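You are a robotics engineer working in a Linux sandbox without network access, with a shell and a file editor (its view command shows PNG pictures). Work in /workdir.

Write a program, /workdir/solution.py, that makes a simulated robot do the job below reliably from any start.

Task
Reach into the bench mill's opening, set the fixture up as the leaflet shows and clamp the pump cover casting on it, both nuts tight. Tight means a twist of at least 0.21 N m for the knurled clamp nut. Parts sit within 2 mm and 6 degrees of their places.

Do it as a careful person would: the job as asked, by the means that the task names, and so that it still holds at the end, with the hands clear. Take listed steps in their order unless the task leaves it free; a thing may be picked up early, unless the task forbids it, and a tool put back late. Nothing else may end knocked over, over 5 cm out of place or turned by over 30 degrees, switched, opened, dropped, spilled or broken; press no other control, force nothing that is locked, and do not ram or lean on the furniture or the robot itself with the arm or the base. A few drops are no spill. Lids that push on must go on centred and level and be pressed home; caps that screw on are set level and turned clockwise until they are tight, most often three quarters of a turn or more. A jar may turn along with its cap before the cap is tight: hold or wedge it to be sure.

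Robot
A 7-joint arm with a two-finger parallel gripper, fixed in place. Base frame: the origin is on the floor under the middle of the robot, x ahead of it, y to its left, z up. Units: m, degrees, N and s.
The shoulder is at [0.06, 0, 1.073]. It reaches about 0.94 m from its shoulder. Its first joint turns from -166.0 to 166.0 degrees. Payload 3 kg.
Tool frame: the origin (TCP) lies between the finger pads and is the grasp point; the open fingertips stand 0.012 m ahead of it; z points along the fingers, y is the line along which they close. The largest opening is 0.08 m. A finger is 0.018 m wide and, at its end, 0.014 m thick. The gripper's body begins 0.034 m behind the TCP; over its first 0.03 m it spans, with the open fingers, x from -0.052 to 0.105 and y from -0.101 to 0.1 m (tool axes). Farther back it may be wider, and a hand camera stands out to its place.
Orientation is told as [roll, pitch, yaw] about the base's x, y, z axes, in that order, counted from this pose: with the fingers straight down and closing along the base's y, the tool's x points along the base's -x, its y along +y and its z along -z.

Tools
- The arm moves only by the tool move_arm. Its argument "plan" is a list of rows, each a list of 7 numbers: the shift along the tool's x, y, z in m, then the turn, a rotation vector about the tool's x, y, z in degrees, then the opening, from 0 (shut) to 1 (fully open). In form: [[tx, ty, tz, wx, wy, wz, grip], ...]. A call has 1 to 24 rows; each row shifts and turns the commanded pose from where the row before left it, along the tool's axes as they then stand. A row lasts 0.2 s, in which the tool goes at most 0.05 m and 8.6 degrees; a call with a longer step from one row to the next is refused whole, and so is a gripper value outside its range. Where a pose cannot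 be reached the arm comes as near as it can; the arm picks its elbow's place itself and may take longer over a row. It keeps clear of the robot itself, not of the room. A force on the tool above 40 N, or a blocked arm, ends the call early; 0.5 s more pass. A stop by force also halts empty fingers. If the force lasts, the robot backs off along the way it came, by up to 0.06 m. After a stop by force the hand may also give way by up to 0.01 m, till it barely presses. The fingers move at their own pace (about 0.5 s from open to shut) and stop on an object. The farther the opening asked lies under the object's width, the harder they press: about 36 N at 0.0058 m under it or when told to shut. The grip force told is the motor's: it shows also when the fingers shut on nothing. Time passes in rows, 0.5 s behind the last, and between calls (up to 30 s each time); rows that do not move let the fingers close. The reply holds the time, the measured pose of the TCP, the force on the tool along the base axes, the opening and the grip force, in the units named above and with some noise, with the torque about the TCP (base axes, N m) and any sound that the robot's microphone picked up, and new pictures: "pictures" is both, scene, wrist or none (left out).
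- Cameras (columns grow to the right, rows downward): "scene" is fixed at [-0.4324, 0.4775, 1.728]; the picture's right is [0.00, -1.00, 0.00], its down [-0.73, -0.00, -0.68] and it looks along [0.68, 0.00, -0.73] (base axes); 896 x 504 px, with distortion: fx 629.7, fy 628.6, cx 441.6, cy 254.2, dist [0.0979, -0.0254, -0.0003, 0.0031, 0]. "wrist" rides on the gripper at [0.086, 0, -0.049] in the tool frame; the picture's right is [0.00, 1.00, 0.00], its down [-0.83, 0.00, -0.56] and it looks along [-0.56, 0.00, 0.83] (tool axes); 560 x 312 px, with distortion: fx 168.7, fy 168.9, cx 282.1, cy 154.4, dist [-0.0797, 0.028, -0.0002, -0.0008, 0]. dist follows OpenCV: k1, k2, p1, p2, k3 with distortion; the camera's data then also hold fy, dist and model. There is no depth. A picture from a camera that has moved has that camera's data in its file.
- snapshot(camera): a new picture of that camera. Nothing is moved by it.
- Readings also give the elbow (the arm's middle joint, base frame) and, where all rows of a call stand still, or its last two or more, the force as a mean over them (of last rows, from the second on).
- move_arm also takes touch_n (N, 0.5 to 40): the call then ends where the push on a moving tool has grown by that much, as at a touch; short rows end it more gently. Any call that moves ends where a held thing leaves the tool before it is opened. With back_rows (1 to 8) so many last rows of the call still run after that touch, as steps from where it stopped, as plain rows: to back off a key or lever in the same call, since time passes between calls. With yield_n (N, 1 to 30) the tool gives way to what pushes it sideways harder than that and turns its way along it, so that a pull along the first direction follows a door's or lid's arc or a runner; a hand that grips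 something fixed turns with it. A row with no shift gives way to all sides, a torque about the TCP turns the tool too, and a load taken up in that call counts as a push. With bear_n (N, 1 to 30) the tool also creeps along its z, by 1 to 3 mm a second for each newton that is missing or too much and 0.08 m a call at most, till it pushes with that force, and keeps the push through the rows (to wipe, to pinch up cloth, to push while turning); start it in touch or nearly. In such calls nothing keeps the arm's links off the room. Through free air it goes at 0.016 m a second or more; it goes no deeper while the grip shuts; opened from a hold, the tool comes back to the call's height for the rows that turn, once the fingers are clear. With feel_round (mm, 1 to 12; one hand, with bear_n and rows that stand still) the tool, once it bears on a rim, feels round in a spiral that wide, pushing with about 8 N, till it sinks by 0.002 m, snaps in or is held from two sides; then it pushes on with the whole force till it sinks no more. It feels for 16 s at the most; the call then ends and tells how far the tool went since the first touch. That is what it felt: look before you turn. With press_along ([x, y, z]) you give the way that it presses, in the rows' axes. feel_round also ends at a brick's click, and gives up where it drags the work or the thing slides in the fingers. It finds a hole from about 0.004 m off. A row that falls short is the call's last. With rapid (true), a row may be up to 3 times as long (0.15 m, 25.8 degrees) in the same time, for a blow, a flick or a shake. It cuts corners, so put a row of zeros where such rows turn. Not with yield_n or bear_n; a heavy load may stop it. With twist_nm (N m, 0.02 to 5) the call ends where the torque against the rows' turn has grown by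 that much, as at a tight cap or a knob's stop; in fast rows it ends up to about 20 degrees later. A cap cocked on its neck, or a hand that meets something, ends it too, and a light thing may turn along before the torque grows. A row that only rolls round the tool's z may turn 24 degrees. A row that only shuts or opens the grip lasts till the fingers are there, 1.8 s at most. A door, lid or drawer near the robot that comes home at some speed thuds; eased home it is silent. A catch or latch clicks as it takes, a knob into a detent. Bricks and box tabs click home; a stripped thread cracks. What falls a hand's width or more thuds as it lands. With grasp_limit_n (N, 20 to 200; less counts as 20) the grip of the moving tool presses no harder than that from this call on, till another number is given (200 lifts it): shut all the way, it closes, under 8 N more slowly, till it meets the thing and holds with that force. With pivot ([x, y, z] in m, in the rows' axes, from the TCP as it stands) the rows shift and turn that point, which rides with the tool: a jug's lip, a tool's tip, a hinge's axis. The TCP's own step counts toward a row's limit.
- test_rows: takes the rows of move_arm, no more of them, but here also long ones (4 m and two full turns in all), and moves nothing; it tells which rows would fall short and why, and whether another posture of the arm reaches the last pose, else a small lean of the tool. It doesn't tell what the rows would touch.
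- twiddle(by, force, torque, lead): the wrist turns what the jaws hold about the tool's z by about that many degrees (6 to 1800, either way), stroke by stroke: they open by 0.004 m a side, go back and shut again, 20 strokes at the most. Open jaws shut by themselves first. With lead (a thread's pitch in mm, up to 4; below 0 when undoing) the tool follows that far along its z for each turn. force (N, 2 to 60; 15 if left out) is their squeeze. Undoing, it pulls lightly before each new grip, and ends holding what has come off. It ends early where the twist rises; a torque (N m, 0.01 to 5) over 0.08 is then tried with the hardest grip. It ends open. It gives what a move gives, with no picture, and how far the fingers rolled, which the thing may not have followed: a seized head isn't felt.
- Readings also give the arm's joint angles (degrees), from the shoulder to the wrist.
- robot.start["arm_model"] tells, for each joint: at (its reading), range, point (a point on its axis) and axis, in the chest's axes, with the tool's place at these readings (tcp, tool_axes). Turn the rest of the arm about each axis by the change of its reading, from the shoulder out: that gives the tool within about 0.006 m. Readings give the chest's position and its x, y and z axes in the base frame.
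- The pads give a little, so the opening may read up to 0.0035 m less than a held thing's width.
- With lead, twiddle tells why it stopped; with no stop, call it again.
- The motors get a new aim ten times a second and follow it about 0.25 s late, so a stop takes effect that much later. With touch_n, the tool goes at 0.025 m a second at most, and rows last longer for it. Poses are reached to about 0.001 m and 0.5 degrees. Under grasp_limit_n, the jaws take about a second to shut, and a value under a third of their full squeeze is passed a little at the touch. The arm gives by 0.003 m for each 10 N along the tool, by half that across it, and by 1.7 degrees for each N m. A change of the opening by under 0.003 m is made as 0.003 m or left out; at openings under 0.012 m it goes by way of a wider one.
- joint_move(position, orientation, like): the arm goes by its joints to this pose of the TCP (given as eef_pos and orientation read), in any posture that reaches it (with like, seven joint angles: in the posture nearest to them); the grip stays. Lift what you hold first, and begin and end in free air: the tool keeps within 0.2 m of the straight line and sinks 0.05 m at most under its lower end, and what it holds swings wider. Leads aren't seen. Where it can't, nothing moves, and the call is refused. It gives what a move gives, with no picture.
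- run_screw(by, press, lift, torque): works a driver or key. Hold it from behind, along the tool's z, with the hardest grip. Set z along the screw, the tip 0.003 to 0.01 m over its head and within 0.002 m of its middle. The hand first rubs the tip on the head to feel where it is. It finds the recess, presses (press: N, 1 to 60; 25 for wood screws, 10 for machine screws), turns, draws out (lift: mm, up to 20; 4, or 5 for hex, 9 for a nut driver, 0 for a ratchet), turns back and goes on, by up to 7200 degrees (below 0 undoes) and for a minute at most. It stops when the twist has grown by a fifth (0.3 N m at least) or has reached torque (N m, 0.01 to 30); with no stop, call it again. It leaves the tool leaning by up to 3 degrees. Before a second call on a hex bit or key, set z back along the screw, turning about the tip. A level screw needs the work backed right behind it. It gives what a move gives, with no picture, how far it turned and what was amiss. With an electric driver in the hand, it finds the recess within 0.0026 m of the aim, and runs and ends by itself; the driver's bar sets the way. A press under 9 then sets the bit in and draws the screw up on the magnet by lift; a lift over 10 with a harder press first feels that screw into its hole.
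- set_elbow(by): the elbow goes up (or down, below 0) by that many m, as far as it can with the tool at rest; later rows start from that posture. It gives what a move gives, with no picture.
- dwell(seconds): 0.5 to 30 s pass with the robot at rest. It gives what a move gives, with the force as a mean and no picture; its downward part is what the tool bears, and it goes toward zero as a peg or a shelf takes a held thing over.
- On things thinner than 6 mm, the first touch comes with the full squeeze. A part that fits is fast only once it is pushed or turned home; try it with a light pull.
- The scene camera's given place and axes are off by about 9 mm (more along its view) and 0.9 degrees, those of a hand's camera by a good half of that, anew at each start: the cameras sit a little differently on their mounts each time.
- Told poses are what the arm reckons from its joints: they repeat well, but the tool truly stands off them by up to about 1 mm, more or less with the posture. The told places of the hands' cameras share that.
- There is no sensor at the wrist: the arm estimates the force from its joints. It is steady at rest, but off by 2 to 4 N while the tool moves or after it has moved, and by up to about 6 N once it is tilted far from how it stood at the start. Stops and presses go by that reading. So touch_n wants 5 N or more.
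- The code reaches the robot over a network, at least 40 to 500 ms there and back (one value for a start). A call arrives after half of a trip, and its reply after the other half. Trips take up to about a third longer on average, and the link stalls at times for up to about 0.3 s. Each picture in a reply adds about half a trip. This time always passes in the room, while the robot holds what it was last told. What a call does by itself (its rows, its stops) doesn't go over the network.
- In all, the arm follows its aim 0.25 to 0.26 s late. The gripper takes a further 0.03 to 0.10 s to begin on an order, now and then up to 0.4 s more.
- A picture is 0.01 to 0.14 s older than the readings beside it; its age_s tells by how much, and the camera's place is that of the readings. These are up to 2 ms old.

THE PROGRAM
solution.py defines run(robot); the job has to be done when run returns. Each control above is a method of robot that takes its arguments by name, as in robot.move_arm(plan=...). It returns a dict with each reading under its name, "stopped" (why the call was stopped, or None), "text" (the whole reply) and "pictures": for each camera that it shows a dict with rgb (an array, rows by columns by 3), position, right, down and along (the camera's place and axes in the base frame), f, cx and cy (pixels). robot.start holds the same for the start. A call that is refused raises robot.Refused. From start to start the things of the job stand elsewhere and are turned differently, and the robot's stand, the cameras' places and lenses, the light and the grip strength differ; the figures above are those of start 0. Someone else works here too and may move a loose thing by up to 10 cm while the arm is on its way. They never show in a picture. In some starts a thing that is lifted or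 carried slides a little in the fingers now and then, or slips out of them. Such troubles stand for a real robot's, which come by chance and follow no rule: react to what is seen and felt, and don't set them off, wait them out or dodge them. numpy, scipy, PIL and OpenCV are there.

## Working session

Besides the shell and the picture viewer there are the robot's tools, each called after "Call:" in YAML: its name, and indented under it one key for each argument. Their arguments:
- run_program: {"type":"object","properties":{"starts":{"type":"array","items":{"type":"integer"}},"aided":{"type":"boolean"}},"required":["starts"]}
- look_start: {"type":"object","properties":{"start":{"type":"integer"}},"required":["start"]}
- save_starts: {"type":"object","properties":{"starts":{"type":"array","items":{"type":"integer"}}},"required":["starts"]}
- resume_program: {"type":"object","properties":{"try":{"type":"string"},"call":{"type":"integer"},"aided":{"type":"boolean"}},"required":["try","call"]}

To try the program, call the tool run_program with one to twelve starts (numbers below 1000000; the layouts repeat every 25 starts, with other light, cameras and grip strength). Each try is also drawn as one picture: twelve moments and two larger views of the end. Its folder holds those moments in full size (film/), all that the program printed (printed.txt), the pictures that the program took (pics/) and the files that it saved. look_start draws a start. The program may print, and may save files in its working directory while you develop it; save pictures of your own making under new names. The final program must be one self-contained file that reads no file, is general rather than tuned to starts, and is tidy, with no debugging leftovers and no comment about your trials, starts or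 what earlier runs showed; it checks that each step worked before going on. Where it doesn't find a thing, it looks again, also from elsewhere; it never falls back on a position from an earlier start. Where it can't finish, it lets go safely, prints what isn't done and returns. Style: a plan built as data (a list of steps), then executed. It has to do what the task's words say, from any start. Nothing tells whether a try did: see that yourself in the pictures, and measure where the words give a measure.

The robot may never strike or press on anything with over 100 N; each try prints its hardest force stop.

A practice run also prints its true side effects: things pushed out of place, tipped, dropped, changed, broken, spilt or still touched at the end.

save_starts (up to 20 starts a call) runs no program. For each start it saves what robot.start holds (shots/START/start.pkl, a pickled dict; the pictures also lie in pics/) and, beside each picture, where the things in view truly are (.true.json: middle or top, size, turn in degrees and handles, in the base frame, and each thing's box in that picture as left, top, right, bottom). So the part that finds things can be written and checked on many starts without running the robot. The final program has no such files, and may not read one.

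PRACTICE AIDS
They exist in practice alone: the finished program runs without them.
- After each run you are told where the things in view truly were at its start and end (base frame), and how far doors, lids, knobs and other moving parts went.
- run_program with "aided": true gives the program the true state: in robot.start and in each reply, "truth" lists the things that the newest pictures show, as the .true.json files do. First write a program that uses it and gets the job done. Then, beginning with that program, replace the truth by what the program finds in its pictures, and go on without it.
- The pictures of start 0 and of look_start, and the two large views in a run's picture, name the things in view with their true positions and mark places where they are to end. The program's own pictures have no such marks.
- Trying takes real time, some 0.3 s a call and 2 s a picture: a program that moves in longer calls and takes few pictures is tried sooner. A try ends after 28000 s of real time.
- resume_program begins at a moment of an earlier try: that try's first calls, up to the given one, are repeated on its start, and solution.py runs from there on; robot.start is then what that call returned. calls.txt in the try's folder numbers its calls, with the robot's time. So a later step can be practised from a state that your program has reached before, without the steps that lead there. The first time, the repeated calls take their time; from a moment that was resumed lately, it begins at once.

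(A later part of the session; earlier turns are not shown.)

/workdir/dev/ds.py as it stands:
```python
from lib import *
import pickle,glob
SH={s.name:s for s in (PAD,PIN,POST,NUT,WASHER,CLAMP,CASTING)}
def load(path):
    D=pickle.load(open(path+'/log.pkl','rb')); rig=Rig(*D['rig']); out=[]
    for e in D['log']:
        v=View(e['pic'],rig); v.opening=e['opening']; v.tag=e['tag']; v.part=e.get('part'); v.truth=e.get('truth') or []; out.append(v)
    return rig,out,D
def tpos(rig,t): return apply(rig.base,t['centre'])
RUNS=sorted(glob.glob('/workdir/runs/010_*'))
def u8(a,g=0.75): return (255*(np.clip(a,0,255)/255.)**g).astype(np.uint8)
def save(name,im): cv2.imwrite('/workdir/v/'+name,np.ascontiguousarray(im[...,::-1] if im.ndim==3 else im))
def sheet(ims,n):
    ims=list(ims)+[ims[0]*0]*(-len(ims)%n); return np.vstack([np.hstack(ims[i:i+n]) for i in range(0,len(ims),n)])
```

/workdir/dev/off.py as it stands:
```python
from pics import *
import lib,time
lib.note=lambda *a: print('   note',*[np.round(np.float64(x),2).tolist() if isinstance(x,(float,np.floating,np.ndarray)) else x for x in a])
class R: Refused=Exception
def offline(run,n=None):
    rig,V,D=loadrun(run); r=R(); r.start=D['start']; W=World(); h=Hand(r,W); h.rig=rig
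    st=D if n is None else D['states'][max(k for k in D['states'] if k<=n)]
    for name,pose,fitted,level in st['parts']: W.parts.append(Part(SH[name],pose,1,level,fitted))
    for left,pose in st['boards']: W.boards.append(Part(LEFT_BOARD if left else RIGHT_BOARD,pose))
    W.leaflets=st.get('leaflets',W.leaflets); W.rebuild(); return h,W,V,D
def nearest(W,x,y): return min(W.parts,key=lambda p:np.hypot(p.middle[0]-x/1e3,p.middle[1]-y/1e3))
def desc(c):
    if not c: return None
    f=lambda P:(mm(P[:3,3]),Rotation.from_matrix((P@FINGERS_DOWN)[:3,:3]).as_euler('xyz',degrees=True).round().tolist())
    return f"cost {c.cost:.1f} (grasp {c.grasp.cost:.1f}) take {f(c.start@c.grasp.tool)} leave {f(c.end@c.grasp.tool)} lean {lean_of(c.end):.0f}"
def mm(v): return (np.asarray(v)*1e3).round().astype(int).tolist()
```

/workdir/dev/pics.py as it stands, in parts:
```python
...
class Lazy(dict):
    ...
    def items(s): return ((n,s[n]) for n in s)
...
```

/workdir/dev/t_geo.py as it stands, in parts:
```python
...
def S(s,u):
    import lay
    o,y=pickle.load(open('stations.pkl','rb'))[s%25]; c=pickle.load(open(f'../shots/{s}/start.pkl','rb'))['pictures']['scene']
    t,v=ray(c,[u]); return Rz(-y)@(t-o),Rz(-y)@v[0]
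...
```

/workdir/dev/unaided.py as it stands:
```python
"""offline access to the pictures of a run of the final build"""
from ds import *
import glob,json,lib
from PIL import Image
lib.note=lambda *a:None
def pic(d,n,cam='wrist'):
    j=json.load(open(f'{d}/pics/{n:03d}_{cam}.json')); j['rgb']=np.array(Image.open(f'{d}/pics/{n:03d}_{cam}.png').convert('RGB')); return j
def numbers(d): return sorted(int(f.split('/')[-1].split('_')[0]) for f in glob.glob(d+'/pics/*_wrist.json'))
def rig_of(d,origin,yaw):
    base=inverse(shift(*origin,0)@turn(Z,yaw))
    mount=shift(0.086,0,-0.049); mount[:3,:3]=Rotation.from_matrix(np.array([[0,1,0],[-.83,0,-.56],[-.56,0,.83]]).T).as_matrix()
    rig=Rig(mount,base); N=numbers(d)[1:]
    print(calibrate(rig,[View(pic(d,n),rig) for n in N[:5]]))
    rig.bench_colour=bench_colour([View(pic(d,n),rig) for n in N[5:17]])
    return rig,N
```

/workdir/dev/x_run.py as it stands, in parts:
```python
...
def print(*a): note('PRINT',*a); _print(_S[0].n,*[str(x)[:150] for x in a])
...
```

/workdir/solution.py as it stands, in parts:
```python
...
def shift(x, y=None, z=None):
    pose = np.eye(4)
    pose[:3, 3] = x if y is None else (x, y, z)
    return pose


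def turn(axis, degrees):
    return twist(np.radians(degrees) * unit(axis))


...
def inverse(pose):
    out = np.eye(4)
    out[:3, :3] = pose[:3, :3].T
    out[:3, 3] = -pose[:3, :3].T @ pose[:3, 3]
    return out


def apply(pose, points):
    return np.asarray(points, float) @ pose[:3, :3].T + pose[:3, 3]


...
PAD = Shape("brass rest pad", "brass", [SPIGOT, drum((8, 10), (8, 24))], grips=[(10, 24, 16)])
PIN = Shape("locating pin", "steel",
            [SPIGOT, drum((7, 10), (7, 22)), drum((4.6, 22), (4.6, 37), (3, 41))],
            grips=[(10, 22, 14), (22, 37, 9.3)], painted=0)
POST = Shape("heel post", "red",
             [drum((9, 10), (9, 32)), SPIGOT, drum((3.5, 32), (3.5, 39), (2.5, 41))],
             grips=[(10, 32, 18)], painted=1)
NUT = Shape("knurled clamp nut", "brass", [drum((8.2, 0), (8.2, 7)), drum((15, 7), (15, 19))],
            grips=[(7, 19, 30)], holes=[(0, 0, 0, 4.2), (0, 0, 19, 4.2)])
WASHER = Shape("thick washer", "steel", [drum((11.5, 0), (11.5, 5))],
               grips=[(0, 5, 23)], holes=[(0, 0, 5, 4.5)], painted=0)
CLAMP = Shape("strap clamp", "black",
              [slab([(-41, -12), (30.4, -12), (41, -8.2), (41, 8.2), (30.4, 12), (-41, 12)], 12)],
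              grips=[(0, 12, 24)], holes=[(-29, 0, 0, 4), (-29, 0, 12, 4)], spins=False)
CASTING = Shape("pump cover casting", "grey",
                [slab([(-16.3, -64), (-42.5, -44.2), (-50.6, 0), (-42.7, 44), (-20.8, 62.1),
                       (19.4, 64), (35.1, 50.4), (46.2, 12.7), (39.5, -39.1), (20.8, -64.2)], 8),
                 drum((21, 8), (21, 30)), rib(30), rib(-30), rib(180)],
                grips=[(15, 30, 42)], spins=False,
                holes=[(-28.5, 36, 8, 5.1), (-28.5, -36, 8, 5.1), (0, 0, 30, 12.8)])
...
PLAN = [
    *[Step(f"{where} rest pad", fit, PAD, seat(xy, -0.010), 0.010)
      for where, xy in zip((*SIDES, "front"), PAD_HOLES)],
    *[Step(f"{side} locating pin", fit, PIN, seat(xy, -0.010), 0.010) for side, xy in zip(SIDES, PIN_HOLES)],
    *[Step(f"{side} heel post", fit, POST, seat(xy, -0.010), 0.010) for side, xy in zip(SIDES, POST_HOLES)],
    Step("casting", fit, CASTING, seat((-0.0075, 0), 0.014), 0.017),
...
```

```bash
cd /workdir/dev; cat src/j_grasp.py src/j_shove.py
```

```text
# ---------------------------------------------------------------- choosing how to hold a part

PAD_MIDDLE, PAD_HALF = np.array([0, 0, 0.0025]), np.array([0.009, 1, 0.0095])
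ALONG_CLAMP = (0.0, 0.014, -0.014, 0.026, -0.026)
APPROACH = 0.045


@dataclass(eq=False)
class Grasp:
    """The tool's pose in a part's frame, and the part's width between the fingers.

    In a rough grasp the part may turn as the fingers close, the more so the greater the
    doubt: it serves only to move the part.
    """
    tool: np.ndarray
    width: float
    cost: float
    rough: bool = False
    doubt: float = 0.0


def pinches(bottom, top, pitch):
    """Tool poses at a pitch whose pads touch enough of a stretch of a part's axis, with costs."""
    line = np.linspace((0, 0, bottom), (0, 0, top), 40)
    asides = (0.0, 0.004, -0.004, 0.008, -0.008) if abs(pitch) > 12 else (0.0,)
    for aside, z in product(asides, np.arange(bottom - 0.0075, top + 0.01, 0.002)):
        tool = hand_at((aside, 0, z), 0, pitch)
        local = apply(inverse(tool), line)
        touching = local[box_distance(local, PAD_MIDDLE, PAD_HALF) < 0]
        length = len(touching) / len(line) * (top - bottom)
        if length > min(0.006, 0.8 * (top - bottom)) and touching[:, 2].mean() > 0.002:
            short = max(0, 1 - length / min(0.011, 0.9 * (top - bottom)))
            yield tool, abs(pitch) / 12 + 100 * abs(touching[:, 0].mean()) + 3 * short


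@lru_cache(maxsize=None)
def grasps_of(shape, centred=False):
    """The ways to pinch a shape, the best first; for a round one, only those from one side."""
    grasps = []
    along = ALONG_CLAMP if shape is CLAMP and not centred else (0.0,)
    yaws = (0,) if shape.spins else (0, 180) if shape is CLAMP else range(0, 360, 15)
    pitches = range(-150, 151, 5) if shape.spins else range(-60, 61, 10)
    for (rank, (bottom, top, width)), pitch in product(enumerate(shape.grips), pitches):
        for (tool, cost), x, yaw in product(pinches(bottom, top, pitch), along, yaws):
            pose = shift(x, 0, 0) @ turn(Z, yaw) @ tool
            if hand_distance(apply(inverse(pose), shape.points), width + 0.005, 0.003) > 0.002:
                grasps.append(Grasp(pose, width, cost + 1.5 * rank + 50 * abs(x)))
    return sorted(grasps, key=lambda grasp: grasp.cost)


def pinched_span(local, half_width=0.009, depth=FINGERTIP - 0.001):
    """How far a part's points (tool frame) that the pads sweep reach toward each finger."""
    y = local[(np.abs(local[:, 0]) < half_width) & (local[:, 2] < depth), 1]
    return np.array([y.max(), -y.min()]) if len(y) else np.zeros(2)


def rough_grasp(world, part, tool, points):
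    """The grasp that comes of centring a tool on a part, as low as it may go; None if it would slip."""
    for _ in range(3):
        sides = pinched_span(apply(inverse(tool), points))
        tool = tool @ shift(0, (sides[0] - sides[1]) / 2, 0)
        g = sides.sum() / 2
        tips = apply(tool, box_corners((-0.009, 0.009), (g, g + 0.0185, -g, -g - 0.0185), [FINGERTIP]))
        spare = (tips[:, 2] - world.floor_under(tips)).min() - 0.0006
        tool = shift(0, 0, -min(spare, apply(tool, PAD_MIDDLE)[2] - part.middle[2])) @ tool
    local = apply(inverse(tool), points)
    sides = pinched_span(local)
    slope = (pinched_span(local, depth=FINGERTIP + 0.003) - sides).max() / 0.004
    skew = (pinched_span(local, half_width=0.013) - sides).max() / 0.004
    if slope > 0.6 or skew > 1.2 or not 0.008 < sides.sum() < FULL_OPENING - 0.01 or np.ptp(sides) > 0.002:
        return None
    shallow = (sides - pinched_span(local, depth=FINGERTIP - 0.005)).max() / 0.004
    doubt = slope + skew
    return Grasp(inverse(part.pose) @ tool, sides.sum(), 3 * doubt + min(shallow, 2), True, doubt)


def rough_grasps(world, part):
    """The ways to close the fingers on a part as it lies, the best first."""
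    shape, grasps = part.shape, []
    points = apply(part.pose, shape.skin)
    alongs = ALONG_CLAMP if shape is CLAMP else (0.0,)
    pitches, rolls = (0, 17, -17, 34, -34), (0, 11, -11, 22, -22)
    for along, yaw, pitch, roll in product(alongs, range(0, 360, 10), pitches, rolls):
        tool = hand_at(apply(part.pose, shape.middle + along * X), yaw, pitch) @ turn(X, roll)
        grasp = rough_grasp(world, part, tool @ shift(0, 0, -0.007), points)
        if grasp:
            grasp.cost += 60 * abs(along) + abs(pitch) / 25 + abs(roll) / 20
            grasps.append(grasp)
    return sorted(grasps, key=lambda grasp: grasp.cost)


def spins_of(shape, pose, step=15):
    """The poses that look the same as a part's pose; the first has its y axis level."""
    if not shape.spins:
        return [pose]
    level = pose @ turn(Z, heading_of(pose[2, :2]) if lean_of(pose) > 0.5 else 0)
    return [level @ turn(Z, angle) for angle in range(0, 360, step)]


def backed_off(poses, distance):
    """Tool poses drawn back as nearly upward as fingers can go that straddle a part."""
    poses = np.array(poses)
    closing = poses[..., :3, 1]
    poses[..., :3, 3] += distance * unit(Z - closing * closing[..., 2:])
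    return poses


def stand_costs(hand, poses, opening, without):
    """How awkward each tool pose and the way out of it are; infinite where they can't be had."""
    world, costs = hand.world, np.full(len(poses), np.inf)
    free = np.flatnonzero((poses[:, 2, 2] < -0.35) & (np.abs(poses[:, 2, 1]) < 0.5))
    below = world.hand_room(poses[free], opening, without, 0.003)
    free, below = free[below > 0.0003], below[below > 0.0003]
    if not len(free):
        return costs
    poses = poses[free]
    beside = np.min([world.hand_room(backed_off(poses, gone), opening, without, 0.008)
                     for gone in (0.004, 0.02, APPROACH)], axis=0)
    joints, limits = hand.posture(np.vstack([poses, backed_off(poses, APPROACH)]))
    limits, links = (values.reshape(2, -1).min(0) for values in (limits, hand.link_room(joints)))
    cost = ((0.004 / np.maximum(beside, 1e-4)) ** 2 + 0.0004 / below
            + np.maximum(0, 20 - limits) / 10 + poses[:, 2, 2] + 1)
    for snag in world.snags:
        cost += 6 * (np.abs(poses - snag)[:, :3] < np.c_[np.full((3, 3), 0.2), (0.01, 0.01, 0.06)]).all((1, 2))
    costs[free] = np.where((beside > 0.001) & (limits > 2) & (links > 0.003), cost, np.inf)
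    return costs


@dataclass
class Carry:
    """A grasp, the part's pose for taking it so, and its pose where it is left."""
    grasp: Grasp
    start: np.ndarray
    end: np.ndarray
    cost: float


class Planner:
    """Looks for ways to carry one part, as though some others were not there."""

    def __init__(self, hand, part, without=(), rough=False, centred=False):
        self.hand, self.part, self.without = hand, part, (part, *without)
        self.grasps = rough_grasps(hand.world, part) if rough else grasps_of(part.shape, centred)
        self.starts = np.array([part.pose] if rough else spins_of(part.shape, part.pose))
        self.known = {}

    def taking(self, grasp):
        if grasp not in self.known:
            self.known[grasp] = stand_costs(self.hand, self.starts @ grasp.tool,
                                            grasp.width + 0.007, self.without)
        return self.known[grasp]

    def carry_to(self, ends, extra=0.0, worst=20.0):
        """The least awkward carry to one of some poses, each with an extra cost, or None."""
        best, ends = None, np.array(ends)
        for grasp in self.grasps:
            if grasp.cost + 0.8 > worst or not len(ends):
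                break
            taking = self.taking(grasp)
            if grasp.cost + taking.min() + 0.4 > worst:
                continue
            leaving = extra + stand_costs(self.hand, ends @ grasp.tool, grasp.width + 0.005, (self.part,))
            cost = grasp.cost + taking.min() + leaving.min()
            if cost < worst:
                best, worst = Carry(grasp, self.starts[taking.argmin()], ends[leaving.argmin()], cost), cost
        return best


def free_spots(world, part):
    """Level places with room all round, some on the bench and some on the boards, with costs."""
    grid = level_grid(np.arange(-0.19, 0.08, 0.01), np.arange(-0.39, 0.49, 0.01), 0.0).reshape(-1, 3)
    grid = grid[np.abs(grid[:, 1]) > MILL_SIDE + 0.055]
    grid[:, 2] = world.floor_under(grid)
    flat = np.ptp(world.floor_under(grid[:, None] + circle(part.shape.reach + 0.006)), axis=1) == 0
    flat &= cKDTree(world.sockets).query(grid)[0] > 0.022
    things = np.vstack([other.points() for other in world.parts if other is not part] + world.pegs + [-X])
    room = cKDTree(things[:, :2]).query(grid[:, :2])[0] - part.shape.reach
    costs = 0.02 / np.maximum(room, 1e-4) + 2 * np.linalg.norm(grid - part.middle, axis=1)
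    spots = []
    for k in np.argsort(costs):
        as_high = [spot for spot, _ in spots if spot[2] == grid[k, 2]]
        apart = all(np.linalg.norm(grid[k] - spot) > 0.06 for spot in as_high)
        if flat[k] and room[k] > 0.008 and len(as_high) < 4 and apart:
            spots.append((grid[k], costs[k]))
    return spots


def resting_places(hand, part, tilts):
    """Poses in which a part could be put down at some tilts and taken again, and their costs."""
    shape, poses, costs = part.shape, [], []
    for (spot, cost), yaw in product(free_spots(hand.world, part), range(0, 360, 30)):
        lying = 45 < tilts[0] < 135
        again = [hand_at(spot + 0.018 * Z, yaw + side, pitch) for side, pitch in
                 (((0, 50), (180, -33)) if lying else product(range(0, 360, 180 if shape is CLAMP else 90), [0]))]
        cost += stand_costs(hand, np.array(again), shape.grips[0, 2] + 0.007, (part,)).min()
        for tilt in tilts if np.isfinite(cost) else ():
            pose = set_on(shape, posed(shape, spot, yaw, tilt), spot[2])
            sides = [pose, pose @ turn(Z, 180)] if tilt else [pose]
            poses += sides
            costs += [cost + abs(tilt - tilts[0]) / 4] * len(sides)
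    return np.reshape(poses, (-1, 4, 4)), np.array(costs)


def tilts_for(part):
    """Tilts at which to put a part down, from those that help most to the one that it has."""
    lean, choices = lean_of(part.pose), []
    if lean < 115:
        choices.append((0, 5) if part.shape.spins else (0,))
    if part.shape.spins and lean > 60:
        choices.append((90, 96) if lean > 115 else (90,))
    if part.shape is NUT and 25 < lean < 60:
        choices.append((46,))
    return choices + [(180,)] * (lean > 135)


def open_places(hand, part):
    """Poses in which a part could be left as it lies, or levelled a little, to be taken from any side."""
    shape, poses, costs = part.shape, [], []
    lean = lean_of(part.pose)
    rights = [0] + [by for by in (10, 20, 30, 40) if by < lean + 5 and (lean < 60 or shape is CLAMP)]
    attitude = shift(-part.middle) @ part.pose
    for spot, cost in free_spots(hand.world, part):
        again = np.array([hand_at(spot + 0.018 * Z, yaw) for yaw in range(0, 360, 30)])
        again = stand_costs(hand, again, shape.grips[0, 2] + 0.007, (part,)).reshape(2, -1).min(0)
        for yaw, by in product(range(0, 360, 45), rights):
            pose = shift(spot) @ turn(Z, yaw) @ turn(np.cross(part.pose[:3, 2], Z), by) @ attitude
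            poses.append(set_on(shape, pose, spot[2]))
            costs.append(cost + np.minimum(again, 8).mean() + (rights[-1] - by) / (10 if lean < 60 else 1))
    return np.reshape(poses, (-1, 4, 4)), np.array(costs)


def plan_moving(hand, part):
    """A rough carry that leaves a part in the open."""
    return Planner(hand, part, rough=True).carry_to(*open_places(hand, part), worst=30.0)


def plan_tidying(planner, aside=False):
    """A carry that leaves a part in the open, as nearly upright as can be unless it only goes aside."""
    for tilts in tilts_for(planner.part)[::-1 if aside else 1]:
        carry = planner.carry_to(*resting_places(planner.hand, planner.part, tilts), worst=30.0)
        if carry:
            return carry
    return None


# ---------------------------------------------------------------- shoving what cannot be gripped

@dataclass
class Stroke:
    """The tool's way as it presses on a part with shut fingers, or rakes it with open ones."""
    start: np.ndarray
    end: np.ndarray
    pressing: bool
    cost: float


def moved_by(pose, steps):
    return np.array([shift(step) @ pose for step in steps])


def awkwardness(hand, part, point):
    """How hemmed in and how far off a part would be with its middle at a point."""
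    probes = [hand_at(point + 0.008 * Z, yaw, pitch) for yaw in range(0, 360, 30) for pitch in (-25, 0, 25)]
    blocked = np.isinf(stand_costs(hand, np.array(probes), part.shape.grips[0, 2] + 0.007, (part,)))
    inside = hand.world.floor_under(point) > BOARD_Z
    return 10 * blocked.mean() + 15 * np.linalg.norm((point - (-0.125 * X if inside else hand.arm.shoulder))[:2])


def useful_pulls(hand, part):
    """Level shifts that would leave a part less awkward to take, and the change that each makes."""
    world, pulls, changes = hand.world, [], []
    now = awkwardness(hand, part, part.middle)
    lifted = shift(0, 0, 0.004) @ part.pose
    room = min(world.part_room(part, lifted)[0], 0.002) - 0.001
    for pull in np.vstack([circle(length, 0, 32) for length in (0.025, 0.05, 0.08)]):
        way = np.linspace(0, 1, 13)[:, None] * pull
        level = np.ptp(world.floor_under(part.middle + way[:, None] + circle(0.005, 0, 8))) == 0
        safe = (part.middle + pull)[0] > min(BENCH_FRONT + 0.04, part.middle[0]) - 0.001
        if level and safe and world.part_room(part, moved_by(lifted, way)).min() > room:
            pulls.append(pull)
            changes.append(awkwardness(hand, part, part.middle + pull) - now)
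    order = [k for k in np.argsort(changes) if changes[k] < -0.25]
    return np.array(pulls)[order], np.array(changes)[order]


def best_stroke(hand, part, start, pulls, costs, pressing):
    """The least awkward stroke from a start by one of some pulls, each with a cost of its own."""
    ways = moved_by(start, np.vstack([pulls * share for share in (0.25, 0.5, 0.75, 1.0)]))
    along = stand_costs(hand, ways, 0.0 if pressing else FULL_OPENING, (part,))
    costs = costs + along.reshape(4, -1).max(0)
    return Stroke(start, shift(pulls[costs.argmin()]) @ start, pressing, costs.min())


@lru_cache(maxsize=None)
def pressing_attitudes():
    """Tool orientations that lean by up to 60 degrees, every way and with every spin."""
    return np.array([turn(Z, way) @ turn(Y, lean) @ turn(Z, spin - way) @ FINGERS_DOWN
                     for lean in range(0, 61, 5) for way in range(0, 360 if lean else 1, 15)
                     for spin in range(0, 360, 15)])


@lru_cache(maxsize=None)
def raking_attitudes():
    """Tool orientations in which the fingers close roughly along y."""
    return np.array([hand_at((0, 0, 0), yaw, pitch) @ turn(X, roll) for yaw, pitch, roll in
                     product((-5, 0, 5), range(-50, 51, 2), range(-18, 19, 3))])


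def touches(hand, attitudes, corners, spot, side, opening, without):
    """The best tool poses that bring to a spot those of some corners that are farthest to a side."""
    poses = attitudes.copy()
    corners = corners @ poses[:, :3, :3].swapaxes(1, 2)
    leading = (corners @ side > (corners @ side).max(1, keepdims=True) - 0.0005)[..., None]
    poses[:, :3, 3] = spot - (corners * leading).sum(1) / leading.sum(1)
    costs = stand_costs(hand, poses, opening, without) + 4 * (poses[:, 2, 2] + 1)
    return [(poses[k], costs[k]) for k in np.argsort(costs)[:12] if np.isfinite(costs[k])]


def hemmed_side(world, part):
    """The direction from just above a part to the nearest furniture."""
    above = part.middle + 0.02 * Z
    return unit(world.distance(above - 0.002 * np.eye(3)) - world.distance(above + 0.002 * np.eye(3)))


def pressing_strokes(hand, part, pulls, changes):
    """Strokes with the shut fingertips on the flat top of a part."""
    points = apply(part.pose, part.shape.skin)
    top = points[points[:, 2] > points[:, 2].max() - 0.0005]
    centre = top.mean(0)
    rims = [top[np.linalg.norm(top - toward, axis=1).argmin()]
            for toward in (hand.arm.shoulder, centre - hemmed_side(hand.world, part))]
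    tips = box_corners((-0.009, 0.009), (-0.0145, 0.0145), [FINGERTIP])
    for spot in [centre] + [rim + 0.005 * unit(centre - rim) for rim in rims]:
        for start, cost in touches(hand, pressing_attitudes(), tips, spot, -Z, 0.0, (part,)):
            cost += 40 * np.linalg.norm(spot - centre)
            yield best_stroke(hand, part, start, pulls, cost + changes, pressing=True)


def raking_strokes(hand, part, pulls, changes, overlap):
    """Strokes with one finger of the open hand behind a part, reaching past its middle by an overlap."""
    side, points = hemmed_side(hand.world, part), part.points()
    floor, top = points[:, 2].min(), points[:, 2].max()
    headings = np.round([heading_of(pull) for pull in pulls])
    for heading, finger in product(list(dict.fromkeys(headings))[:6], (1, -1)):
        chosen, ahead = headings == heading, apply(turn(Z, heading), X)
        attitudes = turn(Z, heading + 90 * finger) @ raking_attitudes()
        tip = box_corners((-0.009, 0.009), [finger * FULL_OPENING / 2], [FINGERTIP])
        behind = part.middle + overlap * side - (((part.middle - points) @ ahead).max() + 0.002) * ahead
        for height in np.arange(top - 0.003, floor + 0.002, -0.004):
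            starts = touches(hand, attitudes, tip, np.r_[behind[:2], height], side, FULL_OPENING, ())
            if not starts:
                break
            for (start, cost), drop in product(starts[:4], np.arange(0, height - floor, 0.003)):
                cost += 200 * (2 * (height - floor) - drop)
                yield best_stroke(hand, part, start, pulls[chosen] - drop * Z, cost + 2 * changes[chosen],
                                  pressing=False)


def plan_shoving(hand, part):
    """The best stroke that draws a part toward the open, or None."""
    pulls, changes = useful_pulls(hand, part)
    flat = part.shape not in SPIGOTED and not 3 < lean_of(part.pose) < 177
    rakes = [partial(raking_strokes, overlap=overlap) for overlap in (0.008, 0.004, 0.0, -0.004)]
    for strokes in [pressing_strokes] * flat + rakes if len(pulls) else ():
        best = min(strokes(hand, part, pulls, changes), key=lambda stroke: stroke.cost, default=None)
        if best and np.isfinite(best.cost):
            return best
    return None
```

```bash
cd /workdir/dev; cat t_end.py; ls ../runs/037_start208; cat ../runs/037_start208/printed.txt; cmp ../solution.py ../runs/037_start216/solution.py && echo same
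cat > t_fin.py <<'E'
from unaided import *
import sys
ST=pickle.load(open('stations.pkl','rb')); ims=[]
for d in sorted(glob.glob('/workdir/runs/03[67]_start*')):
    s=int(d[-3:])
    if s==211: continue
    N=numbers(d)
    for n in (N[-3],N[-1]):
        im=pic(d,n)['rgb'][20:260,130:430].copy(); cv2.putText(im,str(s),(4,16),0,0.6,(255,255,0),1); ims.append(im)
save('a.png',sheet(ims,6))
E
python t_fin.py
```

```text
from off import *
import sys
for run in [r.split('/')[-1] for a in sys.argv[1:] for r in sorted(glob.glob(f'/workdir/runs/{a}*'))]:
    rig,V,D=loadrun(run); last={}
    for n in sorted(V):
        for t in V[n].truth or []:
            p=tpos(rig,t)
            if t['name'] in SH and p[2]>0.83 and abs(p[1])<0.14:
                k=min((s for s in PLAN if s.shape.name==t['name'] and s.action is fit),key=lambda s:np.linalg.norm(s.seat[:2,3]-p[:2]))
                c=apply(k.seat,(k.shape.corners.min(0)+k.shape.corners.max(0))/2)
                if np.linalg.norm(p-c)<0.01: last[k.name]=(p-c,(t['yaw']+heading_of(rig.base[:,0])-heading_of(k.seat[:,0])+45)%90-45,k.shape)
    print(run,' '.join(f"{k.split()[-1][:4]}({d[0]*1e3:.1f},{d[1]*1e3:.1f}{'' if s.spins else ',%.0f'%a})" for k,(d,a,s) in last.items()))
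calls.txt
film
film.png
pics
printed.txt
solution.py
The fixture is set up and the casting is clamped.
same
```

View /workdir/v/a.png

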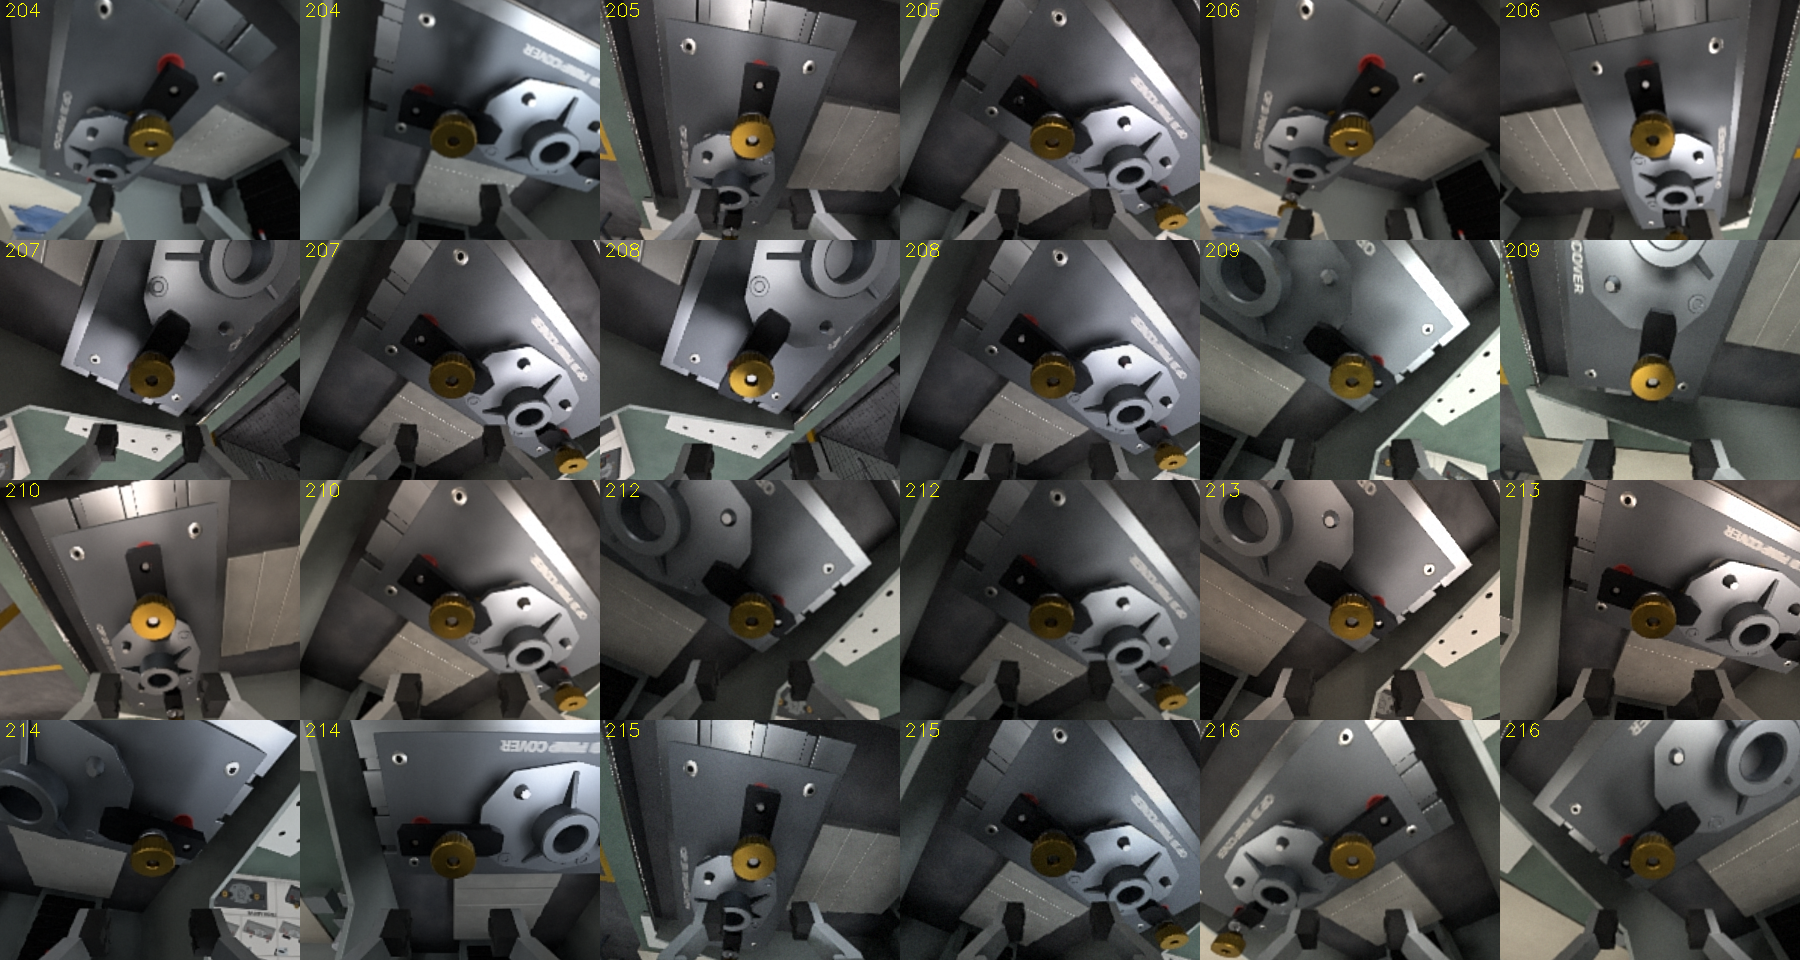

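```bash
cd /workdir/dev; cat > t_fin2.py <<'E'
from ds import *
from lay import station
T={204:"I 490 -324 845;O 526 -476 845;L 527 -273 863 90;W 525 -446 871;I 490 -396 846;O 526 -244 845;L 526 -447 863 -89;W 526 -275 871;C 517 -360 864 -90;N 526 -446 883;N 526 -274 883",
205:"P 631 40 837;I 640 76 845;O 676 156 845;L 676 127 863 90;W 676 126 871;I 640 4 846;L 676 -48 863 -90;C 666 40 864 -90;N 676 -46 883;N 676 126 883",
206:"I 469 365 846;O 439 447 845;L 582 304 863 -45;W 460 426 871;I 520 314 846;O 602 283 845;L 460 426 863 135;W 581 304 871;C 513 358 864 -45;N 460 426 883;N 581 304 883",
207:"I 690 26 845;O 726 106 845;L 726 77 863 91;W 726 -96 871;I 690 -46 845;O 726 -126 845;L 726 -96 863 -90;W 726 76 871;C 717 -10 864 -90;N 726 -96 883;N 726 76 883",
208:"I 363 470 846;O 332 553 845;L 476 408 863 -46;W 353 532 871;O 496 389 845;L 353 532 863 135;C 407 463 864 -45;N 354 532 883",
209:"I 450 455 845;O 368 588 845;L 511 445 863 -45;W 511 445 871;I 399 506 845;O 532 424 845;L 389 568 863 135;W 389 567 871;C 443 500 864 -45;N 511 445 883;N 389 567 883",
210:"P 555 471 837;P 559 404 837;I 540 436 845;O 673 353 845;L 530 497 863 135;W 651 375 871;I 591 385 845;O 509 518 845;L 653 374 863 -46;W 531 496 871;C 584 429 864 -45;N 530 496 883;N 652 375 883",
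212:"O 403 482 845;L 546 338 863 -45;O 567 318 845;L 424 462 863 135;C 479 394 864 -45;N 424 461 883;N 546 339 883",
213:"P 631 -110 837;I 640 -73 846;O 676 6 845;L 676 -22 863 90;W 677 -24 871;I 640 -145 846;O 676 -226 845;L 676 -198 863 -90;W 675 -196 871;C 667 -109 864 -90;N 676 -24 883;N 676 -196 883",
214:"I 506 -398 845;O 588 -367 845;L 444 -511 863 -135;W 446 -510 871;I 455 -449 846;O 424 -532 845;L 567 -388 863 45;C 499 -442 864 -136;N 446 -510 883;N 567 -389 883",
215:"I 450 386 846;O 532 354 845;L 510 374 863 -45;W 510 374 871;I 399 436 846;O 368 518 845;L 388 497 863 135;W 390 496 871;C 443 430 864 -45;N 511 375 883;N 389 496 883",
216:"P 383 369 837;I 414 350 846;O 496 318 845;L 476 339 863 -45;W 354 462 871;I 364 401 846;O 332 483 845;L 353 463 863 134;W 475 339 871;C 408 394 864 -46;N 354 461 883;N 475 339 883"}
S=dict(P=PAD,I=PIN,O=POST,L=CLAMP,W=WASHER,C=CASTING,N=NUT)
for s,t in T.items():
    rows=[r.split() for r in t.split(';')]; C=[r for r in rows if r[0]=='C'][0]; yaw=45*round((int(C[4])+90)/45)
    rig=[(S[r[0]],np.array(r[1:4],float)/1e3) for r in rows]
    org=np.mean([p[:2] for sh,p in rig if sh is CLAMP],0)
    def offs(org):
        B=inverse(shift(*org,0)@turn(Z,yaw)); out=[]
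        for sh,p in rig:
            q=apply(B,p); cs=[apply(k.seat,(sh.corners.min(0)+sh.corners.max(0))/2) for k in PLAN if k.shape is sh and not(sh is NUT and k.action is fit)]
            out.append((sh,min((q-c for c in cs),key=np.linalg.norm)))
        return out
    o=offs(org); org=org+apply(turn(Z,yaw),np.mean([d for sh,d in o if sh in(PIN,POST,NUT,PAD)],0))[:2]; o=offs(org)
    w=max(o,key=lambda e:np.linalg.norm(e[1])); print(s,'worst',w[0].name,round(np.linalg.norm(w[1])*1e3,1),'mm; turn',max(abs((int(r[4])-yaw+45)%90-45) for r in rows if len(r)>4))
E
python t_fin2.py; grep -nE "^\s*#" ../solution.py | grep -v -- "-----" ; grep -nE "open\(|pickle|note\(|truth|/workdir|import " ../solution.py; sed -n 52,260p ../solution.py
```

```text
204 worst thick washer 1.1 mm; turn 1
205 worst strap clamp 1.0 mm; turn 0
206 worst strap clamp 1.3 mm; turn 0
207 worst strap clamp 1.0 mm; turn 1
208 worst strap clamp 1.3 mm; turn 1
209 worst pump cover casting 1.0 mm; turn 0
210 worst thick washer 1.1 mm; turn 1
212 worst pump cover casting 1.2 mm; turn 0
213 worst strap clamp 1.3 mm; turn 0
214 worst thick washer 0.8 mm; turn 1
215 worst strap clamp 1.6 mm; turn 0
216 worst strap clamp 1.0 mm; turn 1
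25:# The chip tray, its lip, the saddle, the way cover, the table and the fixture plate:
26:# the span in x, half the width and the span in z of each.
34:# The leaflet's stand: the nearest that its lower right corner gets, its heading, and its face.
7:import re
8:from contextlib import suppress
9:from dataclasses import dataclass, field
10:from functools import cached_property, lru_cache, partial
11:from itertools import product
13:import cv2
14:import numpy as np
15:from scipy import ndimage
16:from scipy.optimize import least_squares
17:from scipy.spatial import ConvexHull, cKDTree
18:from scipy.spatial.transform import Rotation

# ---------------------------------------------------------------- geometry

X, Y, Z = np.eye(3)
FINGERS_DOWN = np.diag([-1.0, 1.0, -1.0, 1.0])
SQUARE = np.array([(1, 1), (1, -1), (-1, -1), (-1, 1)])


class Trouble(Exception):
    """A step went wrong in a way that a fresh look may mend."""


class Lost(Trouble):
    """A part is not where it was believed to be, or has not been found at all."""

    def __init__(self, message, part=None):
        super().__init__(message)
        self.part = part


class GiveUp(Exception):
    """The job cannot be finished."""


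def unit(v):
    v = np.asarray(v, float)
    return v / np.maximum(np.linalg.norm(v, axis=-1, keepdims=True), 1e-12)


def shift(x, y=None, z=None):
    pose = np.eye(4)
    pose[:3, 3] = x if y is None else (x, y, z)
    return pose


def turn(axis, degrees):
    return twist(np.radians(degrees) * unit(axis))


def twist(rotvec):
    pose = np.eye(4)
    pose[:3, :3] = cv2.Rodrigues(np.asarray(rotvec, float))[0]
    return pose


def inverse(pose):
    out = np.eye(4)
    out[:3, :3] = pose[:3, :3].T
    out[:3, 3] = -pose[:3, :3].T @ pose[:3, 3]
    return out


def apply(pose, points):
    return np.asarray(points, float) @ pose[:3, :3].T + pose[:3, 3]


def rotvec_of(pose):
    return Rotation.from_matrix(pose[:3, :3]).as_rotvec()


def angle_between(a, b):
    return float(np.degrees(np.arccos(np.clip(unit(a) @ unit(b), -1, 1))))


def lean_of(pose):
    """How far a part's axis leans from upright, in degrees."""
    return angle_between(pose[:3, 2], Z)


def heading_of(v):
    return float(np.degrees(np.arctan2(v[1], v[0])))


def gap_between(a, b):
    """Distance and angle from one pose to another."""
    step = inverse(a) @ b
    return np.linalg.norm(step[:3, 3]), np.degrees(np.linalg.norm(rotvec_of(step)))


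def between(a, b, count):
    """Poses on the straight way from a (left out) to b."""
    spin = rotvec_of(inverse(a) @ b)
    return [shift((b[:3, 3] - a[:3, 3]) * k / count) @ a @ twist(spin * k / count)
            for k in range(1, count + 1)]


def hand_at(point, yaw=0.0, pitch=0.0):
    """Fingers down at a point; a positive pitch raises the hand camera's side."""
    return shift(point) @ turn(Z, yaw) @ turn(Y, pitch) @ FINGERS_DOWN


def circle(radius, z=0.0, count=24, centre=(0.0, 0.0)):
    a = np.arange(count) * 2 * np.pi / count
    return np.c_[centre[0] + radius * np.cos(a), centre[1] + radius * np.sin(a),
                 np.full(count, z)]


def along_path(corners, step, closed=False):
    """Points at most a step apart along a polyline."""
    corners = np.asarray(corners, float)
    ends = np.roll(corners, -1, 0) if closed else corners[1:]
    runs = [np.linspace(a, b, int(np.linalg.norm(b - a) / step) + 1, endpoint=False)
            for a, b in zip(corners, ends)]
    return np.vstack(runs + ([] if closed else [corners[-1:]]))


def box_distance(points, centre, half):
    d = np.abs(points - centre) - half
    return np.sqrt((np.maximum(d, 0) ** 2).sum(-1)) + np.minimum(d.max(-1), 0)


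# ---------------------------------------------------------------- the arm's model

class Arm:
    """Kinematics and a model of spheres for the links, from the robot's arm model."""

    def __init__(self, start):
        model = start["arm_model"]
        self.chest = shift(start["chest position"])
        self.chest[:3, :3] = np.array(start["chest axes"]).T
        self.zero = np.array(model["at"], float)
        self.low, self.high = np.array(model["range"], float).T
        self.points = np.array(model["point"], float)
        self.axes = unit(model["axis"])
        self.tool = shift(model["tcp"])
        self.tool[:3, :3] = Rotation.from_matrix(np.array(model["tool_axes"]).T).as_matrix()
        self.base = np.eye(4)
        elbow, wrist, across = self.points[3], self.points[5], self.axes[5]
        spheres = [(3, elbow, 0.1), (4, wrist, 0.058), (4, wrist + 0.07 * across, 0.06)]
        spheres += [(3, elbow + (wrist - elbow) * k, 0.09) for k in (0.2, 0.4)]
        spheres += [(4, elbow + (wrist - elbow) * k + 0.05 * across, 0.065) for k in (0.6, 0.8)]
        spheres += [(5, apply(self.tool, [0, 0, -z]), 0.05) for z in (0.15, 0.18, 0.21, 0.24)]
        self.sphere_links, self.sphere_centres, self.radii = map(np.array, zip(*spheres))

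    @property
    def shoulder(self):
        return apply(self.base @ self.chest, self.points[0])

    def links(self, joints):
        """For each posture, how each link has moved from the model's readings."""
        angles = np.radians(np.atleast_2d(joints) - self.zero)
        out = np.zeros((len(angles), 7, 4, 4))
        chain = self.base @ self.chest
        for j, (axis, point) in enumerate(zip(self.axes, self.points)):
            cross = np.cross(np.eye(3), axis)
            a = angles[:, j, None, None]
            step = np.tile(np.eye(4), (len(angles), 1, 1))
            step[:, :3, :3] += np.sin(a) * cross + (1 - np.cos(a)) * cross @ cross
            step[:, :3, 3] = point - step[:, :3, :3] @ point
            out[:, j] = chain = chain @ step
        return out

    def tools(self, joints):
        return self.links(joints)[:, 6] @ self.tool

    def spheres(self, joints):
        links = self.links(joints)[:, self.sphere_links]
        return np.einsum("nsij,sj->nsi", links[..., :3, :3], self.sphere_centres) + links[..., :3, 3]

    def first_guess(self, poses):
        local = inverse(self.base @ self.chest) @ poses
        flange = local[:, :3, 3] - 0.15 * local[:, :3, 2] - self.points[0]
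        swing = np.arctan2(flange[:, 1], flange[:, 0])
        yaw = np.arctan2(-local[:, 0, 1], local[:, 1, 1])
        x, y, z = local[:, :3, 2].T
        outward, across = x * np.cos(swing) + y * np.sin(swing), y * np.cos(swing) - x * np.sin(swing)
        roll = np.arctan2(across, np.maximum(-0.766 * outward - 0.643 * z, 0.2))
        middle = (self.low[6] + self.high[6]) / 2
        guess = np.tile([0.0, 20, 0, 120, 0, 45, 0], (len(poses), 1))
        guess[:, 0], guess[:, 4] = np.degrees([swing, roll])
        guess[:, 6] = (np.degrees(swing - yaw - 0.8 * roll) - middle + 180) % 360 - 180 + middle
        return guess

    def solve(self, poses, rounds=40):
        """Elbow-up joint angles for tool poses, and each one's room to its joint limits."""
        poses = np.asarray(poses).reshape(-1, 4, 4)
        joints = self.first_guess(poses)
        weight = np.array([1, 1, 1, 0.3, 0.3, 0.3])
        for k in range(rounds + 1):
            links = self.links(joints)
            tool = links[:, 6] @ self.tool
            spin = Rotation.from_matrix(poses[:, :3, :3] @ tool[:, :3, :3].swapaxes(1, 2))
            error = np.c_[poses[:, :3, 3] - tool[:, :3, 3], spin.as_rotvec()] * weight
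            if k == rounds:
                break
            axes = np.einsum("njab,jb->nja", links[..., :3, :3], self.axes)
            points = np.einsum("njab,jb->nja", links[..., :3, :3], self.points) + links[..., :3, 3]
            jacobian = np.dstack([np.cross(axes, tool[:, None, :3, 3] - points), axes]) * weight
            cramped = joints - np.clip(joints, self.low + 15, self.high - 15)
            wish = -np.radians(joints * [0, 0, 0.5, 0, 0.1, 0, 0] + 3 * cramped) * (k < rounds - 8)
            square = jacobian.swapaxes(1, 2) @ jacobian + 2e-4 * np.eye(6)
            rest = error - np.einsum("nja,nj->na", jacobian, wish)
            step = np.degrees(wish + (jacobian @ np.linalg.solve(square, rest[..., None]))[..., 0])
            step *= np.minimum(1, 15 / (np.abs(step).max(1, keepdims=True) + 1e-9))
            joints = np.clip(joints + step, self.low, self.high)
        room = np.minimum(joints - self.low, self.high - joints)
        room[:, 3] = np.minimum(room[:, 3], joints[:, 3] - STRAIGHT_ELBOW)
        return joints, np.where(np.linalg.norm(error, axis=1) < 0.001, room.min(1), -1.0)


# ---------------------------------------------------------------- what is in the way

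def hull_planes(corners):
    """Rows (normal, offset) of a convex solid, negative inside."""
    return np.unique(ConvexHull(corners).equations.round(7), axis=0)


class Solids:
    """Convex solids, each given by its planes."""
```

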